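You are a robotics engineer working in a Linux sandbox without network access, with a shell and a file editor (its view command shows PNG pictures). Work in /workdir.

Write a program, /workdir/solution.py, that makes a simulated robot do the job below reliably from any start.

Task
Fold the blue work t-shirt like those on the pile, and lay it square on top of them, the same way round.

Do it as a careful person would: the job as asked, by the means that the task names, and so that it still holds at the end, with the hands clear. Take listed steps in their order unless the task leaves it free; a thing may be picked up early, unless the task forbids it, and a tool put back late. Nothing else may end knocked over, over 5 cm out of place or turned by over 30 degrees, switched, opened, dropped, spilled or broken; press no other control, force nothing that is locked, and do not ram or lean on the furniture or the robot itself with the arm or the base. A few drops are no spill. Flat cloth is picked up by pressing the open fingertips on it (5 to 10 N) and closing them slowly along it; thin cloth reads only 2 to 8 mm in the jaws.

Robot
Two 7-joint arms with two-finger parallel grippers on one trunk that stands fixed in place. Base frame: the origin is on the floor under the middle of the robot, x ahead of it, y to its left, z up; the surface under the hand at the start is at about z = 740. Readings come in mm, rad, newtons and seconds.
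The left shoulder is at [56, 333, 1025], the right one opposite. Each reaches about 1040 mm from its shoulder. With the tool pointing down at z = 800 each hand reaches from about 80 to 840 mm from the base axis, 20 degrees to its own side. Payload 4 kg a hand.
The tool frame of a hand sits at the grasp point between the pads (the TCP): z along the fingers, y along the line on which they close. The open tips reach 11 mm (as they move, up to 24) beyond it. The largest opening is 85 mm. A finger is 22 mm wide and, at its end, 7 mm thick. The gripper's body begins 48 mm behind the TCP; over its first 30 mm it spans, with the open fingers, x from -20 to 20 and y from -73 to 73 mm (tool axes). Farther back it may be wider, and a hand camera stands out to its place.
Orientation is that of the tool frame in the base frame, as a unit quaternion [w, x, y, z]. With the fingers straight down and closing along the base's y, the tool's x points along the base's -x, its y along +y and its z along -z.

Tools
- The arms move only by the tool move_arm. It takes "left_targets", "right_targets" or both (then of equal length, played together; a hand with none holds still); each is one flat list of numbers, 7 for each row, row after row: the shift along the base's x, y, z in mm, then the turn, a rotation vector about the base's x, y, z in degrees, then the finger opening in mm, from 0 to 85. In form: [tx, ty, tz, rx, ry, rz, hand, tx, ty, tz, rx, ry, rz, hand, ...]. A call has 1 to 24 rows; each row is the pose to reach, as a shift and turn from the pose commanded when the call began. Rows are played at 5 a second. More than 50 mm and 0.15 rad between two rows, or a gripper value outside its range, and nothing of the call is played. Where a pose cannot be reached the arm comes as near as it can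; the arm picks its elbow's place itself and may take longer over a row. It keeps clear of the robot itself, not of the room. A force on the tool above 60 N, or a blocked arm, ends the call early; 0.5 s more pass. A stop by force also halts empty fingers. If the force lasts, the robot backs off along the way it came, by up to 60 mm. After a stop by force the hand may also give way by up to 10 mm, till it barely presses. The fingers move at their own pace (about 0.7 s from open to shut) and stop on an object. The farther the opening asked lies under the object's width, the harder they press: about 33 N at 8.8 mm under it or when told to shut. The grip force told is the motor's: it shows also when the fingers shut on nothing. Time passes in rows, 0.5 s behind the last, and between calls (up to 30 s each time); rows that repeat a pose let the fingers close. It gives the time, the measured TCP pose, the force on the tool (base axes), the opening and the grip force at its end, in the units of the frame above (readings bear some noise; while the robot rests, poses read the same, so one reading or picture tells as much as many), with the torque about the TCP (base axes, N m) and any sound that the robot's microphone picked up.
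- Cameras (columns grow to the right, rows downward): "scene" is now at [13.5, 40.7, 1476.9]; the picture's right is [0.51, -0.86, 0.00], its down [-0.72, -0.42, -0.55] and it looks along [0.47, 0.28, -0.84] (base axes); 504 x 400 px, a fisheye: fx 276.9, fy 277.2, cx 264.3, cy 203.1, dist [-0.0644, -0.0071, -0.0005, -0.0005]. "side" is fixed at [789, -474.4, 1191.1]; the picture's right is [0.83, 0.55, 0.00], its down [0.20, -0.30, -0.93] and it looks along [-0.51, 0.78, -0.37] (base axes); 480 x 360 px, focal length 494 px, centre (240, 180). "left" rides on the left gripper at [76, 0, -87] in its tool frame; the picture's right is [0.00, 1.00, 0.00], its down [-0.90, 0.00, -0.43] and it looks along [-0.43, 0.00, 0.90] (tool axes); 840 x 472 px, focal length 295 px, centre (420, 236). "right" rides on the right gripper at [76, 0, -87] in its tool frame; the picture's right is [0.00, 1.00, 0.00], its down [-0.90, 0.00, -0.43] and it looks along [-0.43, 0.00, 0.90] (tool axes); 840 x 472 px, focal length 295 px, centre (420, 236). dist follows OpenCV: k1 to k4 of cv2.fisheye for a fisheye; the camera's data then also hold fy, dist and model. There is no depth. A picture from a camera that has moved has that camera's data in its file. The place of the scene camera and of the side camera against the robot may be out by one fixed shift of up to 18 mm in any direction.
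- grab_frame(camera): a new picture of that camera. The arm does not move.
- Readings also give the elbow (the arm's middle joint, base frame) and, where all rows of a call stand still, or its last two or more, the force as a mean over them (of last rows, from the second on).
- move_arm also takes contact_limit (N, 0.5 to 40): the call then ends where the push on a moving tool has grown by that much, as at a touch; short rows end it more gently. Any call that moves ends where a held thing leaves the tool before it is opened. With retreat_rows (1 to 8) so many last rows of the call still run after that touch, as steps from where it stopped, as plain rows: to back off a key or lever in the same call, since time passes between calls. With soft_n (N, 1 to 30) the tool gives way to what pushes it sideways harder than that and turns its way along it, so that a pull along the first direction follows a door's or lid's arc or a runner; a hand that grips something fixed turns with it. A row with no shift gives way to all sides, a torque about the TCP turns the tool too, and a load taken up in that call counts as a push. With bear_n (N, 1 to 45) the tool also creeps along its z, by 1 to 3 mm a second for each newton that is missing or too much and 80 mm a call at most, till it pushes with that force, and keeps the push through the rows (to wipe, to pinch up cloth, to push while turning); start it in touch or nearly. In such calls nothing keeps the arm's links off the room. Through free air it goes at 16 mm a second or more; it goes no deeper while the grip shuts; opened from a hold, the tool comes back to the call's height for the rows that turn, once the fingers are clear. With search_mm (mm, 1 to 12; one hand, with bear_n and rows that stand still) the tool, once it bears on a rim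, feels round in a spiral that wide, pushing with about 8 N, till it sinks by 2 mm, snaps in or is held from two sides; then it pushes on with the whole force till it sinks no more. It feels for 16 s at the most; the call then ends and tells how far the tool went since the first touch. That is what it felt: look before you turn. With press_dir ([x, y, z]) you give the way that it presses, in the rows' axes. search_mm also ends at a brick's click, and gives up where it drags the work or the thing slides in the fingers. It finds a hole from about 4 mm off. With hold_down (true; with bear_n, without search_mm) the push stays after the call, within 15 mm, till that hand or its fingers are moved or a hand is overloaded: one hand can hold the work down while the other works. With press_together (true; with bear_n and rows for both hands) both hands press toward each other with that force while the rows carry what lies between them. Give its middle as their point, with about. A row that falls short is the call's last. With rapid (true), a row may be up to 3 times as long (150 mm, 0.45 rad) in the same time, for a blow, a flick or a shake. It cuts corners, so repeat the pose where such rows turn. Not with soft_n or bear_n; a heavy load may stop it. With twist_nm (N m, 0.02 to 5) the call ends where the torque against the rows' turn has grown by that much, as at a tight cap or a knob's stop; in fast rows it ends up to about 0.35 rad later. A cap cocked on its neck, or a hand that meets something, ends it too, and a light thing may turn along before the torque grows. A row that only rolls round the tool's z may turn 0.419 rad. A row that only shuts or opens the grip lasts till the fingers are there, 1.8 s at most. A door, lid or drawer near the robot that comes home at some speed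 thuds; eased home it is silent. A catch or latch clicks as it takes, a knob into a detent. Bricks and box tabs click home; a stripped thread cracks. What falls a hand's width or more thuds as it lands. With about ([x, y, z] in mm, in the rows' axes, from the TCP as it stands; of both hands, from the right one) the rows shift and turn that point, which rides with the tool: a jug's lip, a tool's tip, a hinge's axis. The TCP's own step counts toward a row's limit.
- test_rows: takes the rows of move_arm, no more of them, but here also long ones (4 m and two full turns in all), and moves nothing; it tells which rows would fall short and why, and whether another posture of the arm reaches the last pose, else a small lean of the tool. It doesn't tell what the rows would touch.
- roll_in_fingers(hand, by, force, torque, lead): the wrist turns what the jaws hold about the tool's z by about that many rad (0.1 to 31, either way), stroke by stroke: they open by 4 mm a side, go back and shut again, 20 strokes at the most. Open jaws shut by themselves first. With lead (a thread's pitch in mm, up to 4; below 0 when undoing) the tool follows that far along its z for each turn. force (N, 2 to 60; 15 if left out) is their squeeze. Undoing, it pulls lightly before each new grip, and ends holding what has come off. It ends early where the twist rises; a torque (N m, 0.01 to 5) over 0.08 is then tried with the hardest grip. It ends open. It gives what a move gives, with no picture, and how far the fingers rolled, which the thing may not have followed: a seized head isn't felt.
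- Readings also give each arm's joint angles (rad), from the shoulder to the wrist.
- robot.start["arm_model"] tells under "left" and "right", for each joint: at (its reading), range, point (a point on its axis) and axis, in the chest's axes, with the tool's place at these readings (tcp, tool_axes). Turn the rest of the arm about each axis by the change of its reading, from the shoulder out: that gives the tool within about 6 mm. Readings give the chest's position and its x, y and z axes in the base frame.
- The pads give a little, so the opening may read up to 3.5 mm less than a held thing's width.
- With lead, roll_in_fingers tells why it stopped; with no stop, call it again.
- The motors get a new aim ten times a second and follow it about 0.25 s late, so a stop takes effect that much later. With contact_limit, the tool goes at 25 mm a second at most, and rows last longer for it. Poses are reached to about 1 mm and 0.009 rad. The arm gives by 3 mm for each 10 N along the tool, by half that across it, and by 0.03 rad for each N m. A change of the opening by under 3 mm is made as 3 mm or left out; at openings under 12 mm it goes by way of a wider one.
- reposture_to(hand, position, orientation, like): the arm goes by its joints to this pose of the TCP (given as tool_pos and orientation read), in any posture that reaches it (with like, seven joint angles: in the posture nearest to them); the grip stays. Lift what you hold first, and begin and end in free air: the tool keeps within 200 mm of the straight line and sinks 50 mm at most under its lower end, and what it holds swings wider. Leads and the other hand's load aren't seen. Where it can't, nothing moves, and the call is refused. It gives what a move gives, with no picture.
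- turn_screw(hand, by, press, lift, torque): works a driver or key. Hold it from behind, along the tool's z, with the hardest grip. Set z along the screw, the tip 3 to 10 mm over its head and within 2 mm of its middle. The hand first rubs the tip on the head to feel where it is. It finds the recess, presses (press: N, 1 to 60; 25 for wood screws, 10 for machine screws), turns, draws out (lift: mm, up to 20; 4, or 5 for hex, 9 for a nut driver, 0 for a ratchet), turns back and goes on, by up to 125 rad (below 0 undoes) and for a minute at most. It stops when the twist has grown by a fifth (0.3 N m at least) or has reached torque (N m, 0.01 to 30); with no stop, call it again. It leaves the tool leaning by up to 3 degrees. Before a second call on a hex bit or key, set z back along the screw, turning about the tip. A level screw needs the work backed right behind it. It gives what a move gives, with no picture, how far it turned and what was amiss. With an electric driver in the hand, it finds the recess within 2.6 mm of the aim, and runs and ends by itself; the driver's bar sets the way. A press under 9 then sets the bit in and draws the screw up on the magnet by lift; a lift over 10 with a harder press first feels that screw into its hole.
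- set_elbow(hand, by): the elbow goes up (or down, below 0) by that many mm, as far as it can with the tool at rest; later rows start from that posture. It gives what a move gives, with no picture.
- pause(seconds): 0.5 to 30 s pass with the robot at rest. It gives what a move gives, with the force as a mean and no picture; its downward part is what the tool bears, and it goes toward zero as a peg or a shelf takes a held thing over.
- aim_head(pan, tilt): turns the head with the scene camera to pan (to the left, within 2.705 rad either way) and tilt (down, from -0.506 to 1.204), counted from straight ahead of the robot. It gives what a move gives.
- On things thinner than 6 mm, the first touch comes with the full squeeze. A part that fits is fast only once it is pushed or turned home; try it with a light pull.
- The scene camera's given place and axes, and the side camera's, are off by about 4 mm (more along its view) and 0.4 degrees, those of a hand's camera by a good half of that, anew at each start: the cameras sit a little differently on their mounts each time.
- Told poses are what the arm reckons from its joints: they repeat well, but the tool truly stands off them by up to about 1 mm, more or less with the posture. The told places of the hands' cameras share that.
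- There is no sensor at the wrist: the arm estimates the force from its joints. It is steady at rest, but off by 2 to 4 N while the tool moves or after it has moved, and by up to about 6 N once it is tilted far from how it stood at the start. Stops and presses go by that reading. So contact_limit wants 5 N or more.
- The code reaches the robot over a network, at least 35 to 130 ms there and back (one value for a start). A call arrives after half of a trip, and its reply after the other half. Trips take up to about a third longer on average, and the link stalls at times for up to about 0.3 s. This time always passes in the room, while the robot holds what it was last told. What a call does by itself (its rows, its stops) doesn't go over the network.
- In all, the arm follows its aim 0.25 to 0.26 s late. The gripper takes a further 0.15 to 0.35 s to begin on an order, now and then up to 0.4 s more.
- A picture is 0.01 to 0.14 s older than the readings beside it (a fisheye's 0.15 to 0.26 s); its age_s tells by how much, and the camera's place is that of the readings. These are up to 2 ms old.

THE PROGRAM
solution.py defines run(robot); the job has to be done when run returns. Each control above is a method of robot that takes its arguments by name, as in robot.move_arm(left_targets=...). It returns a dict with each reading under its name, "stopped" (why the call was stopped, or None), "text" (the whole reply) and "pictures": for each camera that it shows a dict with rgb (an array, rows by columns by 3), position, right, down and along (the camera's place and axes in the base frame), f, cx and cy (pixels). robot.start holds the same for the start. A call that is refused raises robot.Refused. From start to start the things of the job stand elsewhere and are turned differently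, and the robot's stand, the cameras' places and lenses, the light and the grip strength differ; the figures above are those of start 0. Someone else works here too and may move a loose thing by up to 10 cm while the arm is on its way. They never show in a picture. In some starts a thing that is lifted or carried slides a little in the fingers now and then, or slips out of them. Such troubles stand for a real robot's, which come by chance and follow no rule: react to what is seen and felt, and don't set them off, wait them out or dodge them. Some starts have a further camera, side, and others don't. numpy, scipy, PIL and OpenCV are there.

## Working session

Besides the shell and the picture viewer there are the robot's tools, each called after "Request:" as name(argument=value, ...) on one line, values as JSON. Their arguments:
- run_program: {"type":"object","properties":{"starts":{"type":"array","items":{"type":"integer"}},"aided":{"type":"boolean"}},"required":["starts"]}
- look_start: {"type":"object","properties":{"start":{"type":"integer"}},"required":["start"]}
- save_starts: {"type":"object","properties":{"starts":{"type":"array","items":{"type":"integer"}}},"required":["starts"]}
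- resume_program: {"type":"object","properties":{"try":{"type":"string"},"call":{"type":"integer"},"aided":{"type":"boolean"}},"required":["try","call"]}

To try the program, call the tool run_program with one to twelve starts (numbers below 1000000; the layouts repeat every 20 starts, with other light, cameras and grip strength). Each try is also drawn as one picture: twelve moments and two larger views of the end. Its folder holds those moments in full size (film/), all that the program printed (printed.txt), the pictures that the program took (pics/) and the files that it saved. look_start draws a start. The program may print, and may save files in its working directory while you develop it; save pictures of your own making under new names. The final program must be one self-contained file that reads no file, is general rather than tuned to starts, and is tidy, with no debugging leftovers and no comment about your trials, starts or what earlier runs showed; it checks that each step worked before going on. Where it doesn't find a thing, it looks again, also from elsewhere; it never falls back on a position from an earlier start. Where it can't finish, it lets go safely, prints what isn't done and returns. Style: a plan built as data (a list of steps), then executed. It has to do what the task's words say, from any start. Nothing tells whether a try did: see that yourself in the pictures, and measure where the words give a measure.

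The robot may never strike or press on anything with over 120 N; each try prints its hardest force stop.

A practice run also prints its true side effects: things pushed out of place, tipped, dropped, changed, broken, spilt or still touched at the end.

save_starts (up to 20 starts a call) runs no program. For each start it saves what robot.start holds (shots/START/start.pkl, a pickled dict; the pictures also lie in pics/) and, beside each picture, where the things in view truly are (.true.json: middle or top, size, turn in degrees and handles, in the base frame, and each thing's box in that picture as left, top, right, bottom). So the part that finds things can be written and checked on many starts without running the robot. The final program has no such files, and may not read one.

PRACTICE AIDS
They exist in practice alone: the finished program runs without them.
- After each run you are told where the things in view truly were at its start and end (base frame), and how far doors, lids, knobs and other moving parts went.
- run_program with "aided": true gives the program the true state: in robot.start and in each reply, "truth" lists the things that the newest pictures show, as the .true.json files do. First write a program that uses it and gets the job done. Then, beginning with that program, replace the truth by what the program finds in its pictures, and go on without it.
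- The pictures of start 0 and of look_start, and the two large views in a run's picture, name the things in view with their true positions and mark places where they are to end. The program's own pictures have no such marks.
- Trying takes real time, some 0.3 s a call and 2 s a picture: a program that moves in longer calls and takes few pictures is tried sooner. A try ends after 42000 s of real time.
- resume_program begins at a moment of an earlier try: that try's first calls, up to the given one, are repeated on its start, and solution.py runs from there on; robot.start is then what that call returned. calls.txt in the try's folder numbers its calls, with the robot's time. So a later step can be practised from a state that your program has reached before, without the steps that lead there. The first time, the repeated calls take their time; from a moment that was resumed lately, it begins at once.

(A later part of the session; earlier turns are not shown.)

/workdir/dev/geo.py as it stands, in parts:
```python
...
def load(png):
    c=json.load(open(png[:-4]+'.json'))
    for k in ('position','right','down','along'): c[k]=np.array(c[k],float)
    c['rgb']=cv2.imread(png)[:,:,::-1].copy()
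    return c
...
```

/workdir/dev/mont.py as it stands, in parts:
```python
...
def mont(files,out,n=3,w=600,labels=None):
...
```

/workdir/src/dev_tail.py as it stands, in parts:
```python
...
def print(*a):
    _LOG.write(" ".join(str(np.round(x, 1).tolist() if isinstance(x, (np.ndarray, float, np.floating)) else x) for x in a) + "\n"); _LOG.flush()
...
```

View /workdir/v/m.png

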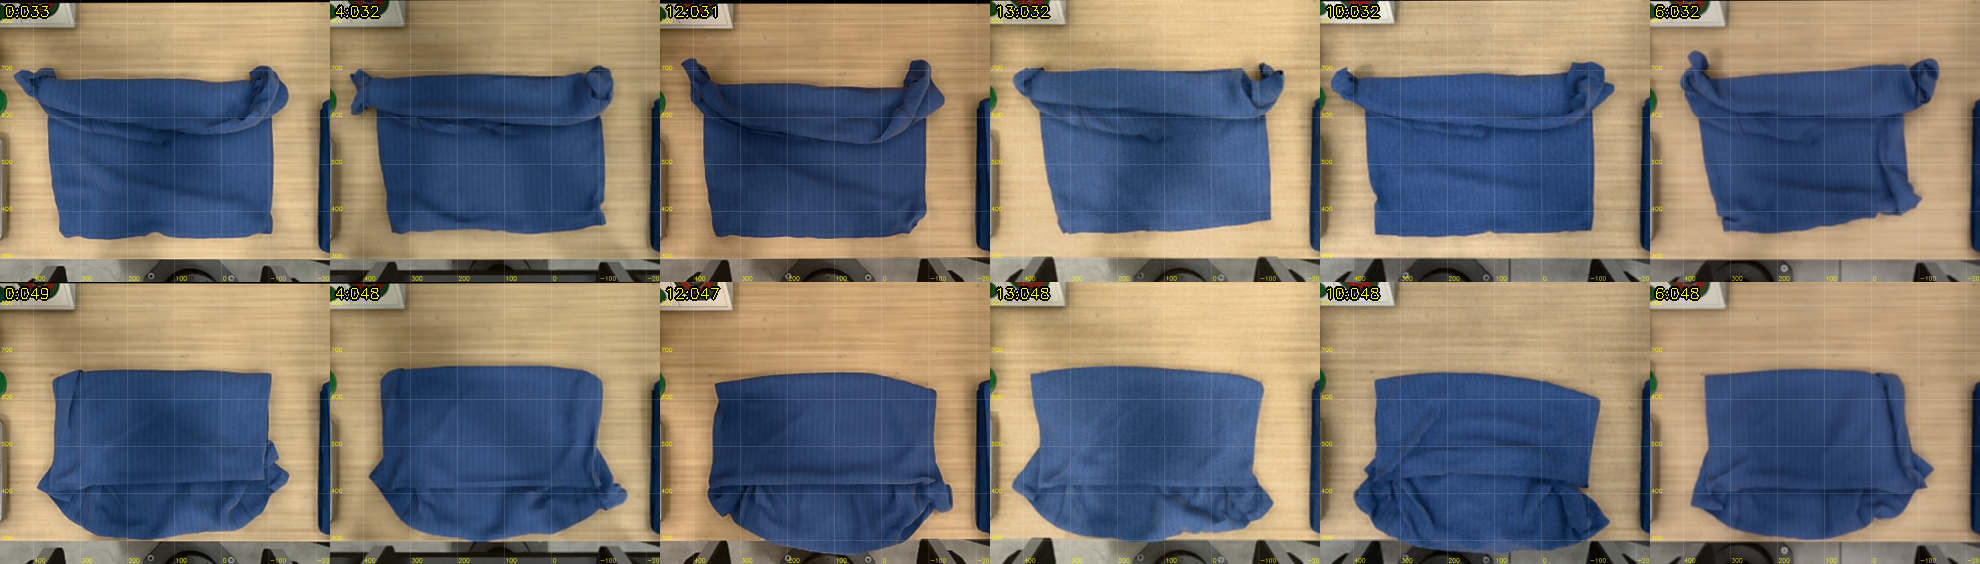

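```bash
cd /workdir && cat > /tmp/a.py <<'E'
exec(open('/workdir/dev/vt.py').read())
ims=[];lab=[]
for k in (0,4,12,13,10,6):
    fs=[f for f in sorted(glob.glob(f'/workdir/runs/014_start{k}/pics/*_scene.png')) if '/000_' not in f]
    ims.append(fs[1]); lab.append(f'{k}:{fs[1][-13:-10]}')
for k in (42,44):
    fs=[f for f in sorted(glob.glob(f'/workdir/runs/018_start{k}/pics/*_scene.png')) if '/000_' not in f]
    ims.append(fs[0]); lab.append(f'{k}:{fs[0][-13:-10]}')
mont(ims,'/workdir/v/m.png',4,480,lab)
E
python3 /tmp/a.py; grep -A12 -E " lift" runs/014_start0/printed.txt runs/014_start0/log.txt 2>/dev/null | cut -d: -f2- | cut -c1-330 | head -16
```

```text
(no output)
```

View /workdir/v/m.png

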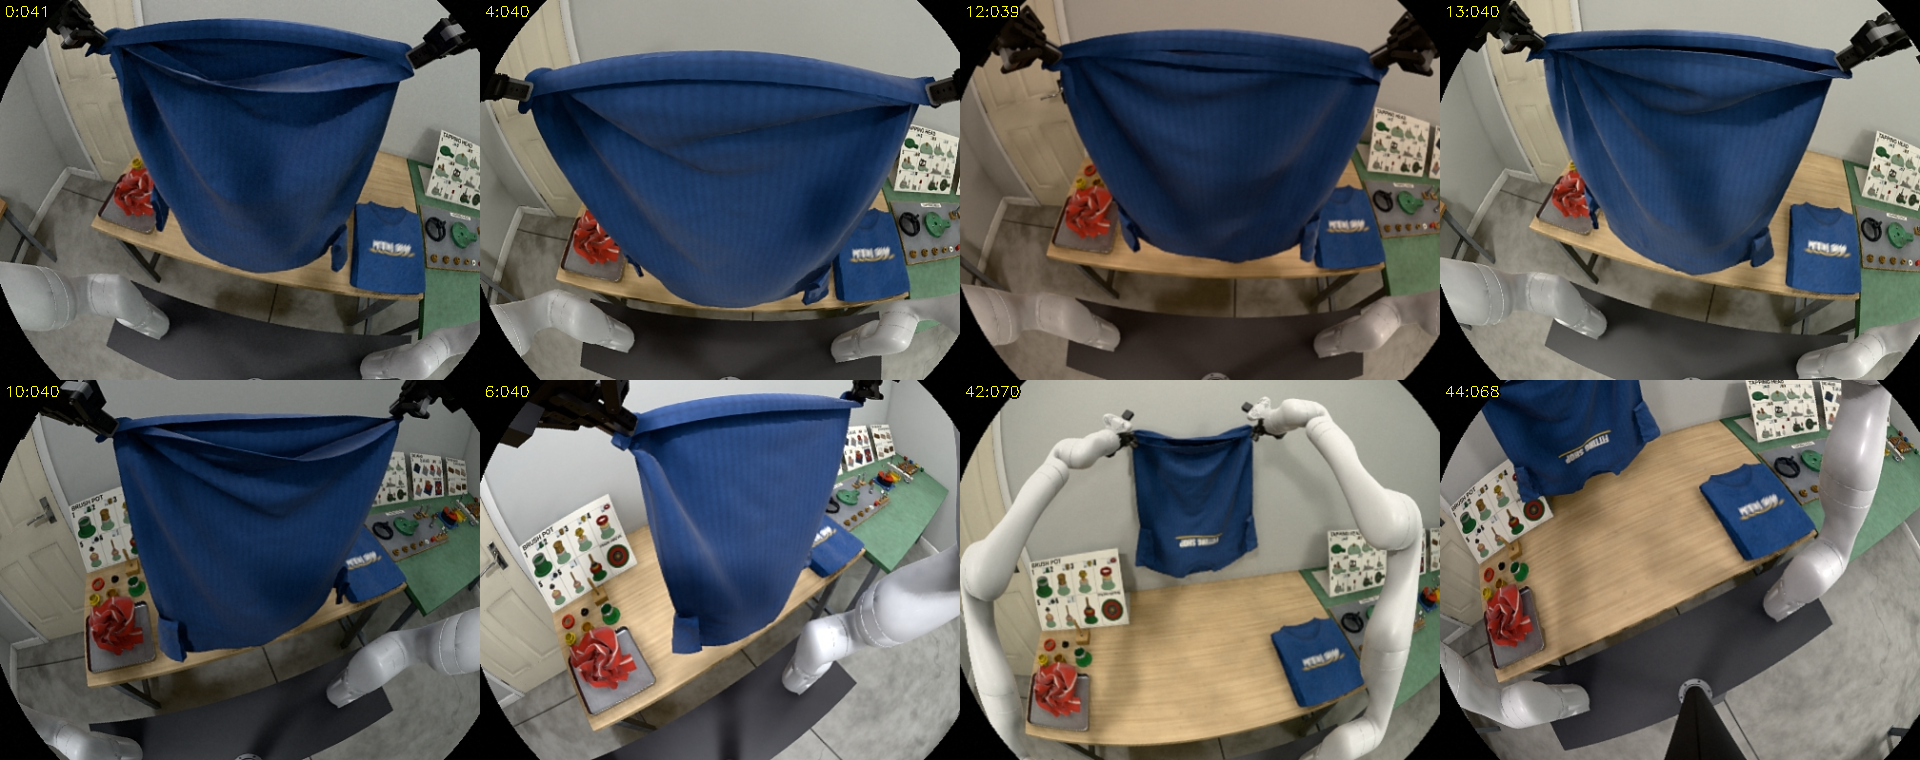

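```bash
cd /workdir && python3 - <<'E'
import json,glob
f=glob.glob('shots/0/pics/*scene.true.json')+glob.glob('shots/0/*scene.true.json')
for t in json.load(open(f[0])):
    if 'shirt' in t['name']: print(t)
E
cat dev/dry.py dev/build.sh dev/lg.sh
```

```text
import sys,pickle,runpy,numpy as np,json,glob,os,cv2
from scipy.spatial.transform import Rotation as Rot
OFF = {0:(0,0),1:(0,-400),2:(-50,-150),3:(0,-100),4:(-100,-100),5:(-100,-100),6:(-50,-450),7:(-50,-350),8:(0,0),9:(-100,-100),10:(0,-300),11:(0,0),12:(0,-100),13:(0,0),14:(-100,-100),15:(50,-550),16:(-100,-100),17:(0,0),18:(-100,-400),19:(-100,-450)}
def rect(x0,x1,y0,y1): return np.array([[x0,y0],[x0,y1],[x1,y1],[x1,y0]],float)
def sym(h): h=np.array(h,float); return np.vstack([h,h[::-1]*[1,-1]])
def place(p,o,a): c,s=np.cos(np.radians(a)),np.sin(np.radians(a)); return p@np.array([[c,s],[-s,c]])+o
TOP=[(-24,0),(-20,50),(0,80),(-18,95)]
class Fake:
    class Refused(Exception): pass
    def __init__(s,k):
        s.start=pickle.load(open(f'/workdir/shots/{k}/start.pkl','rb')); s.st=dict(s.start); s.st['stopped']=None; s.off=np.array(OFF[k],float)
        s.pile=np.array([481,-352.])+s.off; s.ptop=779; s.said=set()
        s.shirt=np.array([[445,-45],[470,-10],[450,50],[520,110],[490,150],[530,195],[570,160],[700,130],[715,0],[530,-80]],float)+s.off
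        s.o,s.a,s.len=None,0,650
    def R(s,h): q=s.st[h+'_orientation']; return Rot.from_quat(list(q[1:])+[q[0]])
    def tip(s,h): return np.array(s.st[h+'_tool_pos'])+s.R(h).apply([0,0,22])
    def step(s):
        f=sys._getframe(); names=[]
        while f: names.append(f.f_code.co_name); f=f.f_back
        return names[names.index('run')-1], names
    def say(s,*a):
        if a[:3] not in s.said: s.said.add(a[:3]); print('   ',*a)
    def move_arm(s,**kw):
        step,names=s.step(); s.st['stopped']=None; tr={}; before={h:s.tip(h) for h in('left','right')}
        for h in('left','right'):
            q0=s.R(h); p0=np.array(s.st[h+'_tool_pos'])
            if h+'_targets' not in kw: tr[h]=(p0[None],Rot.concatenate([q0])); continue
            r=np.array(kw[h+'_targets']).reshape(-1,7);assert len(r)<=24 and np.isfinite(r).all()
            a=np.vstack([np.zeros(7),r])
            assert np.linalg.norm(np.diff(a[:,:3],axis=0),axis=1).max()<=50,'step'
            R=Rot.from_rotvec(a[:,3:6],degrees=True);assert (R[1:]*R[:-1].inv()).magnitude().max()<=0.15,'turn'
            tr[h]=(p0+a[:,:3],R*q0)
            n=np.linalg.norm(p0+a[:,:3]-(R*q0).apply([0,0,310.])-[60,330 if h=='left' else -330,1025],axis=1)
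            if n.max()>722 or n.min()<262: s.say('reach',step,h,round(n.min()),round(n.max()),np.round(p0+r[-1,:3]))
            s.st[h+'_tool_pos']=list(p0+r[-1,:3]);rows=len(r)
            q=(R[-1]*q0).as_quat();s.st[h+'_orientation']=[q[3],*q[:3]]
            s.st[h+'_grip_width']=max(r[-1,6],3);s.st[h+'_finger_force']=30
            if 'contact_limit' in kw:
                t=s.tip(h); z=s.ptop if (np.abs(t[:2]-s.pile)<[180,138]).all() else (729 if r[-1,6]>80 else 741)
                if t[2]<z:
                    s.st[h+'_tool_pos'][2]+=z-t[2]; s.st['stopped']='changed by'
                    lean=np.degrees(np.arccos(min(1,-s.R(h).apply([0,0,1])[2])))
                    if lean>24: s.say('lean',step,h,round(lean))
        pts=np.array([[0,0,0],[0,0,-80],[0,0,-160],[0,0,-240],[0,0,-310],[76,0,-87.]])
        P={h:np.stack([tr[h][0]+tr[h][1].apply(p) for p in pts],1) for h in tr}
        d=np.linalg.norm(P['left'][:,:,None]-P['right'][:,None],axis=-1).min()
        if d<135: s.say('close',step,'',round(d))
        for h in P:
            q=P[h]-[*s.off,0]
            if ((q[...,0]>795-35+0.3*(q[...,2]-740))&(q[...,1]>312-50)&(q[...,2]<1040)).any(): s.say('stand',step,h)
        s.st['t']+=rows*0.2+0.6
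        mid=(s.tip('left')+s.tip('right'))[:2]/2
        if step=='open_by_sleeves' and 'release' in names: s.shirt=place(sym([(0,0),(0,290),(-60,290),(-80,235),(-340,220),(-340,0)]),s.off+[700,122],3)
        if step=='lay_face_down' and 'carry' in names and s.tip('left')[2]>1400: s.o=mid; s.a=np.degrees(np.arctan2(*(s.tip('left')-s.tip('right'))[1::-1]))-90
        if step=='lay_face_down' and 'release' in names:
            s.len=np.linalg.norm(s.o-mid)+15; s.half=TOP+[(-80,230),(-150,285),(-280,260),(-285,235),(-999,222),(-999,0)]; s.say('landing','','',np.round(s.o-s.off),round(s.a),round(s.len))
        if step=='fold_sleeves' and 'release' in names: s.half=TOP+[(-40,138),(-250,142),(-450,225),(-999,222),(-999,0)]
        if step=='stretch_out' and 'bear_n' in kw:
            m=sum(s.tip(h)-before[h] for h in before)[:2]; s.o=s.o+m; s.len=min(650,s.len+np.linalg.norm(m))
        if step=='fold_corners' and 'release' in names: s.half=TOP+[(-40,138),(-250,142),(-400,175),(-999,130),(-999,0)]
        if step=='straighten_sides' and 'release' in names: s.half=TOP+[(-40,138),(-250,142),(-999,130),(-999,0)]
        if step=='fold_in_half' and 'release' in names: s.half=TOP+[(-40,138),(-999,140),(-999,0)]; s.len=365; s.o=mid+[120,0]
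        if step.startswith('turn') and 'bear_n' in kw:
            c=lambda t:complex(*t[:2]); z=(c(s.tip('left'))-c(s.tip('right')))/(c(before['left'])-c(before['right']))
            o=c(s.tip('left'))+(c(s.o)-c(before['left']))*z; s.o=np.array([o.real,o.imag]); s.a+=np.degrees(np.angle(z))
        if step=='lay_on_pile' and 'release' in names: s.o=None; s.shirt=None; s.ptop=799
        if 'push_pile' in names and 'contact_limit' not in kw and s.tip('right')[2]<745 and before['right'][2]<745:
            y=s.tip('right')[1]; s.pile[1]=max(s.pile[1],y+149) if before['right'][1]<s.pile[1] else min(s.pile[1],y-149); s.say('pile',step,'',np.round(s.pile-s.off))
        if s.o is not None and hasattr(s,'half'): s.shirt=place(np.maximum(sym(s.half),[-s.len,-999]),s.o,s.a)
        return dict(s.st)
    def reposture_to(s,hand,position,orientation,like=None):
        s.st[hand+'_tool_pos']=position;s.st[hand+'_orientation']=orientation;s.st[hand+'_joint angles']=like;return dict(s.st)
    def grab_frame(s,camera):
        if camera=='scene': return {}
        R=s.R(camera); c=dict(position=np.array(s.st[camera+'_tool_pos'])+R.apply([76,0,-87]),right=R.apply([0,1,0]),down=R.apply([-.903,0,-.43]),along=R.apply([-.43,0,.903]),f=295,cx=420,cy=236)
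        u,v=np.meshgrid((np.arange(840)-420)/295,(np.arange(472)-236)/295); d=c['along']+u[...,None]*c['right']+v[...,None]*c['down']
        im=np.full((472,840,3),130,np.uint8); o=s.off
        pile=place(sym(TOP+[(-40,138),(-360,138),(-360,0)]),s.pile+[180,0],0)
        for poly,z,col in ((rect(300,990,-510,730)+o,740,(205,175,125)),(rect(795,990,312,730)+o,740,(220,220,220)),(rect(330,680,457,720)+o,740,(120,120,130)),(s.shirt,744,(50,80,150)),(pile,s.ptop-10,(50,80,150)),(rect(-25,15,-85,85)+s.pile,s.ptop,(230,230,230))):
            if poly is None: continue
            m=cv2.fillPoly(np.zeros((2400,1200),np.uint8),[np.int32(poly+[0,1400])],1)
            t=(z-c['position'][2])/np.minimum(d[...,2],-1e-3); P=c['position'][:2]+t[...,None]*d[...,:2]+[0,1400]
            im[cv2.remap(m,np.float32(P[...,0]),np.float32(P[...,1]),cv2.INTER_NEAREST)>0]=col
        return {'pictures':{camera:dict(c,rgb=im)}}
    def __getattr__(s,n): raise AttributeError(n)
os.makedirs('/tmp/dry',exist_ok=True);os.chdir('/tmp/dry')
for k in sys.argv[1:]:
    print('layout',k); f=Fake(int(k));runpy.run_path('/workdir/solution.py')['run'](f);print('   t',round(f.st['t']),flush=True); os.system('grep -A22 Traceback log.txt; grep -E "trouble|done" log.txt')
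#!/bin/bash
cd /workdir/src; cat a_base.py b_vision.py c_steps.py variants.py dev_tail.py > ../solution.py
#!/bin/bash
r=$1; shift
for k in "$@"; do echo "== $k"; sed -E 's/real [0-9]+ //; s/F \[[^]]*\] //g' /workdir/runs/${r}_start$k/log.txt | grep -vE "take_pictures|\.release\]|set_down\] " | sed -E "s/'own_corners'/oc/; s/'//g" | cut -c1-230; doneTraceback (most recent call last):
  File "<stdin>", line 4, in <module>
TypeError: string indices must be integers, not 'str'
```

```bash
cd /workdir && python3 - <<'E'
import json,glob
f=glob.glob('shots/0/pics/*scene.true.json')+glob.glob('shots/0/*scene.true.json')
d=json.load(open(f[0])); print(list(d))
for v in d.values():
    if isinstance(v,list):
        for t in v:
            if isinstance(t,dict) and 'shirt' in t['name']: print(t)
E
mkdir -p old && cp src/c_steps.py old/c_steps_018.py; grep -A8 "^def pinch" dev/lib3.py | head -30
```

```text
['time_s', 'things']
{'name': 'blue work t-shirt', 'centre': [571.0, 43.0, 777.0], 'corners': [[446.0, -49.0, 751.0], [647.0, -17.0, 798.0], [696.0, 135.0, 742.0], [522.0, 190.0, 741.0]], 'top_z': 848.0, 'own_corners': [[466.0, 22.0, 742.0], [571.0, 77.0, 742.0], [502.0, 172.0, 741.0], [513.0, -3.0, 741.0]], 'lies_open': 0.14, 'neck': [696.0, 124.0, 742.0], 'box': [306, 164, 384, 247]}
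{'name': 'folded blue t-shirt', 'centre': [481.0, -352.0, 769.0], 'size': [286.0, 372.0, 20.0], 'yaw': -89.0, 'tilt': 0, 'foot_top_z': [760.0, 779.0], 'box': [391, 217, 479, 353]}
{'name': 'folded blue t-shirt', 'centre': [498.0, -347.0, 749.0], 'size': [286.0, 372.0, 20.0], 'yaw': -91.0, 'tilt': 0, 'foot_top_z': [736.0, 762.0], 'box': [386, 219, 472, 351]}
def pinch(g, spots, w=34, z=740, force=6, top=0, free=90):
    ways = {}
    for h, (xy, psi) in spots.items():
        psi, r = level(h, P(xy, z), psi, free)
        ways[h] = [clear(g, h), W(P(xy, z + 110), psi, w), W(P(xy, z + 16 + top), rot=r)]
    g.go(**ways, tag="down")
    for h, (xy, psi) in spots.items():
        g.go(**{h: W(P(xy, z - 14), rot="keep")}, contact_limit=5, step=10, tag="touch")
    g.fingers(spots, 0, bear_n=force, press_dir=[0, 0, -1])
```

Request:
save_starts(starts=[60,62,63,64,65,68])

```text
shots/60: start.pkl, pics/000_scene.true.json, pics/000_right.true.json, pics/000_left.true.json, pics/000_side.true.json
shots/62: start.pkl, pics/000_scene.true.json, pics/000_right.true.json, pics/000_left.true.json, pics/000_side.true.json
shots/63: start.pkl, pics/000_scene.true.json, pics/000_right.true.json, pics/000_left.true.json, pics/000_side.true.json
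shots/64: start.pkl, pics/000_scene.true.json, pics/000_right.true.json, pics/000_left.true.json, pics/000_side.true.json
shots/65: start.pkl, pics/000_scene.true.json, pics/000_right.true.json, pics/000_left.true.json, pics/000_side.true.json
shots/68: start.pkl, pics/000_scene.true.json, pics/000_right.true.json, pics/000_left.true.json, pics/000_side.true.json
```

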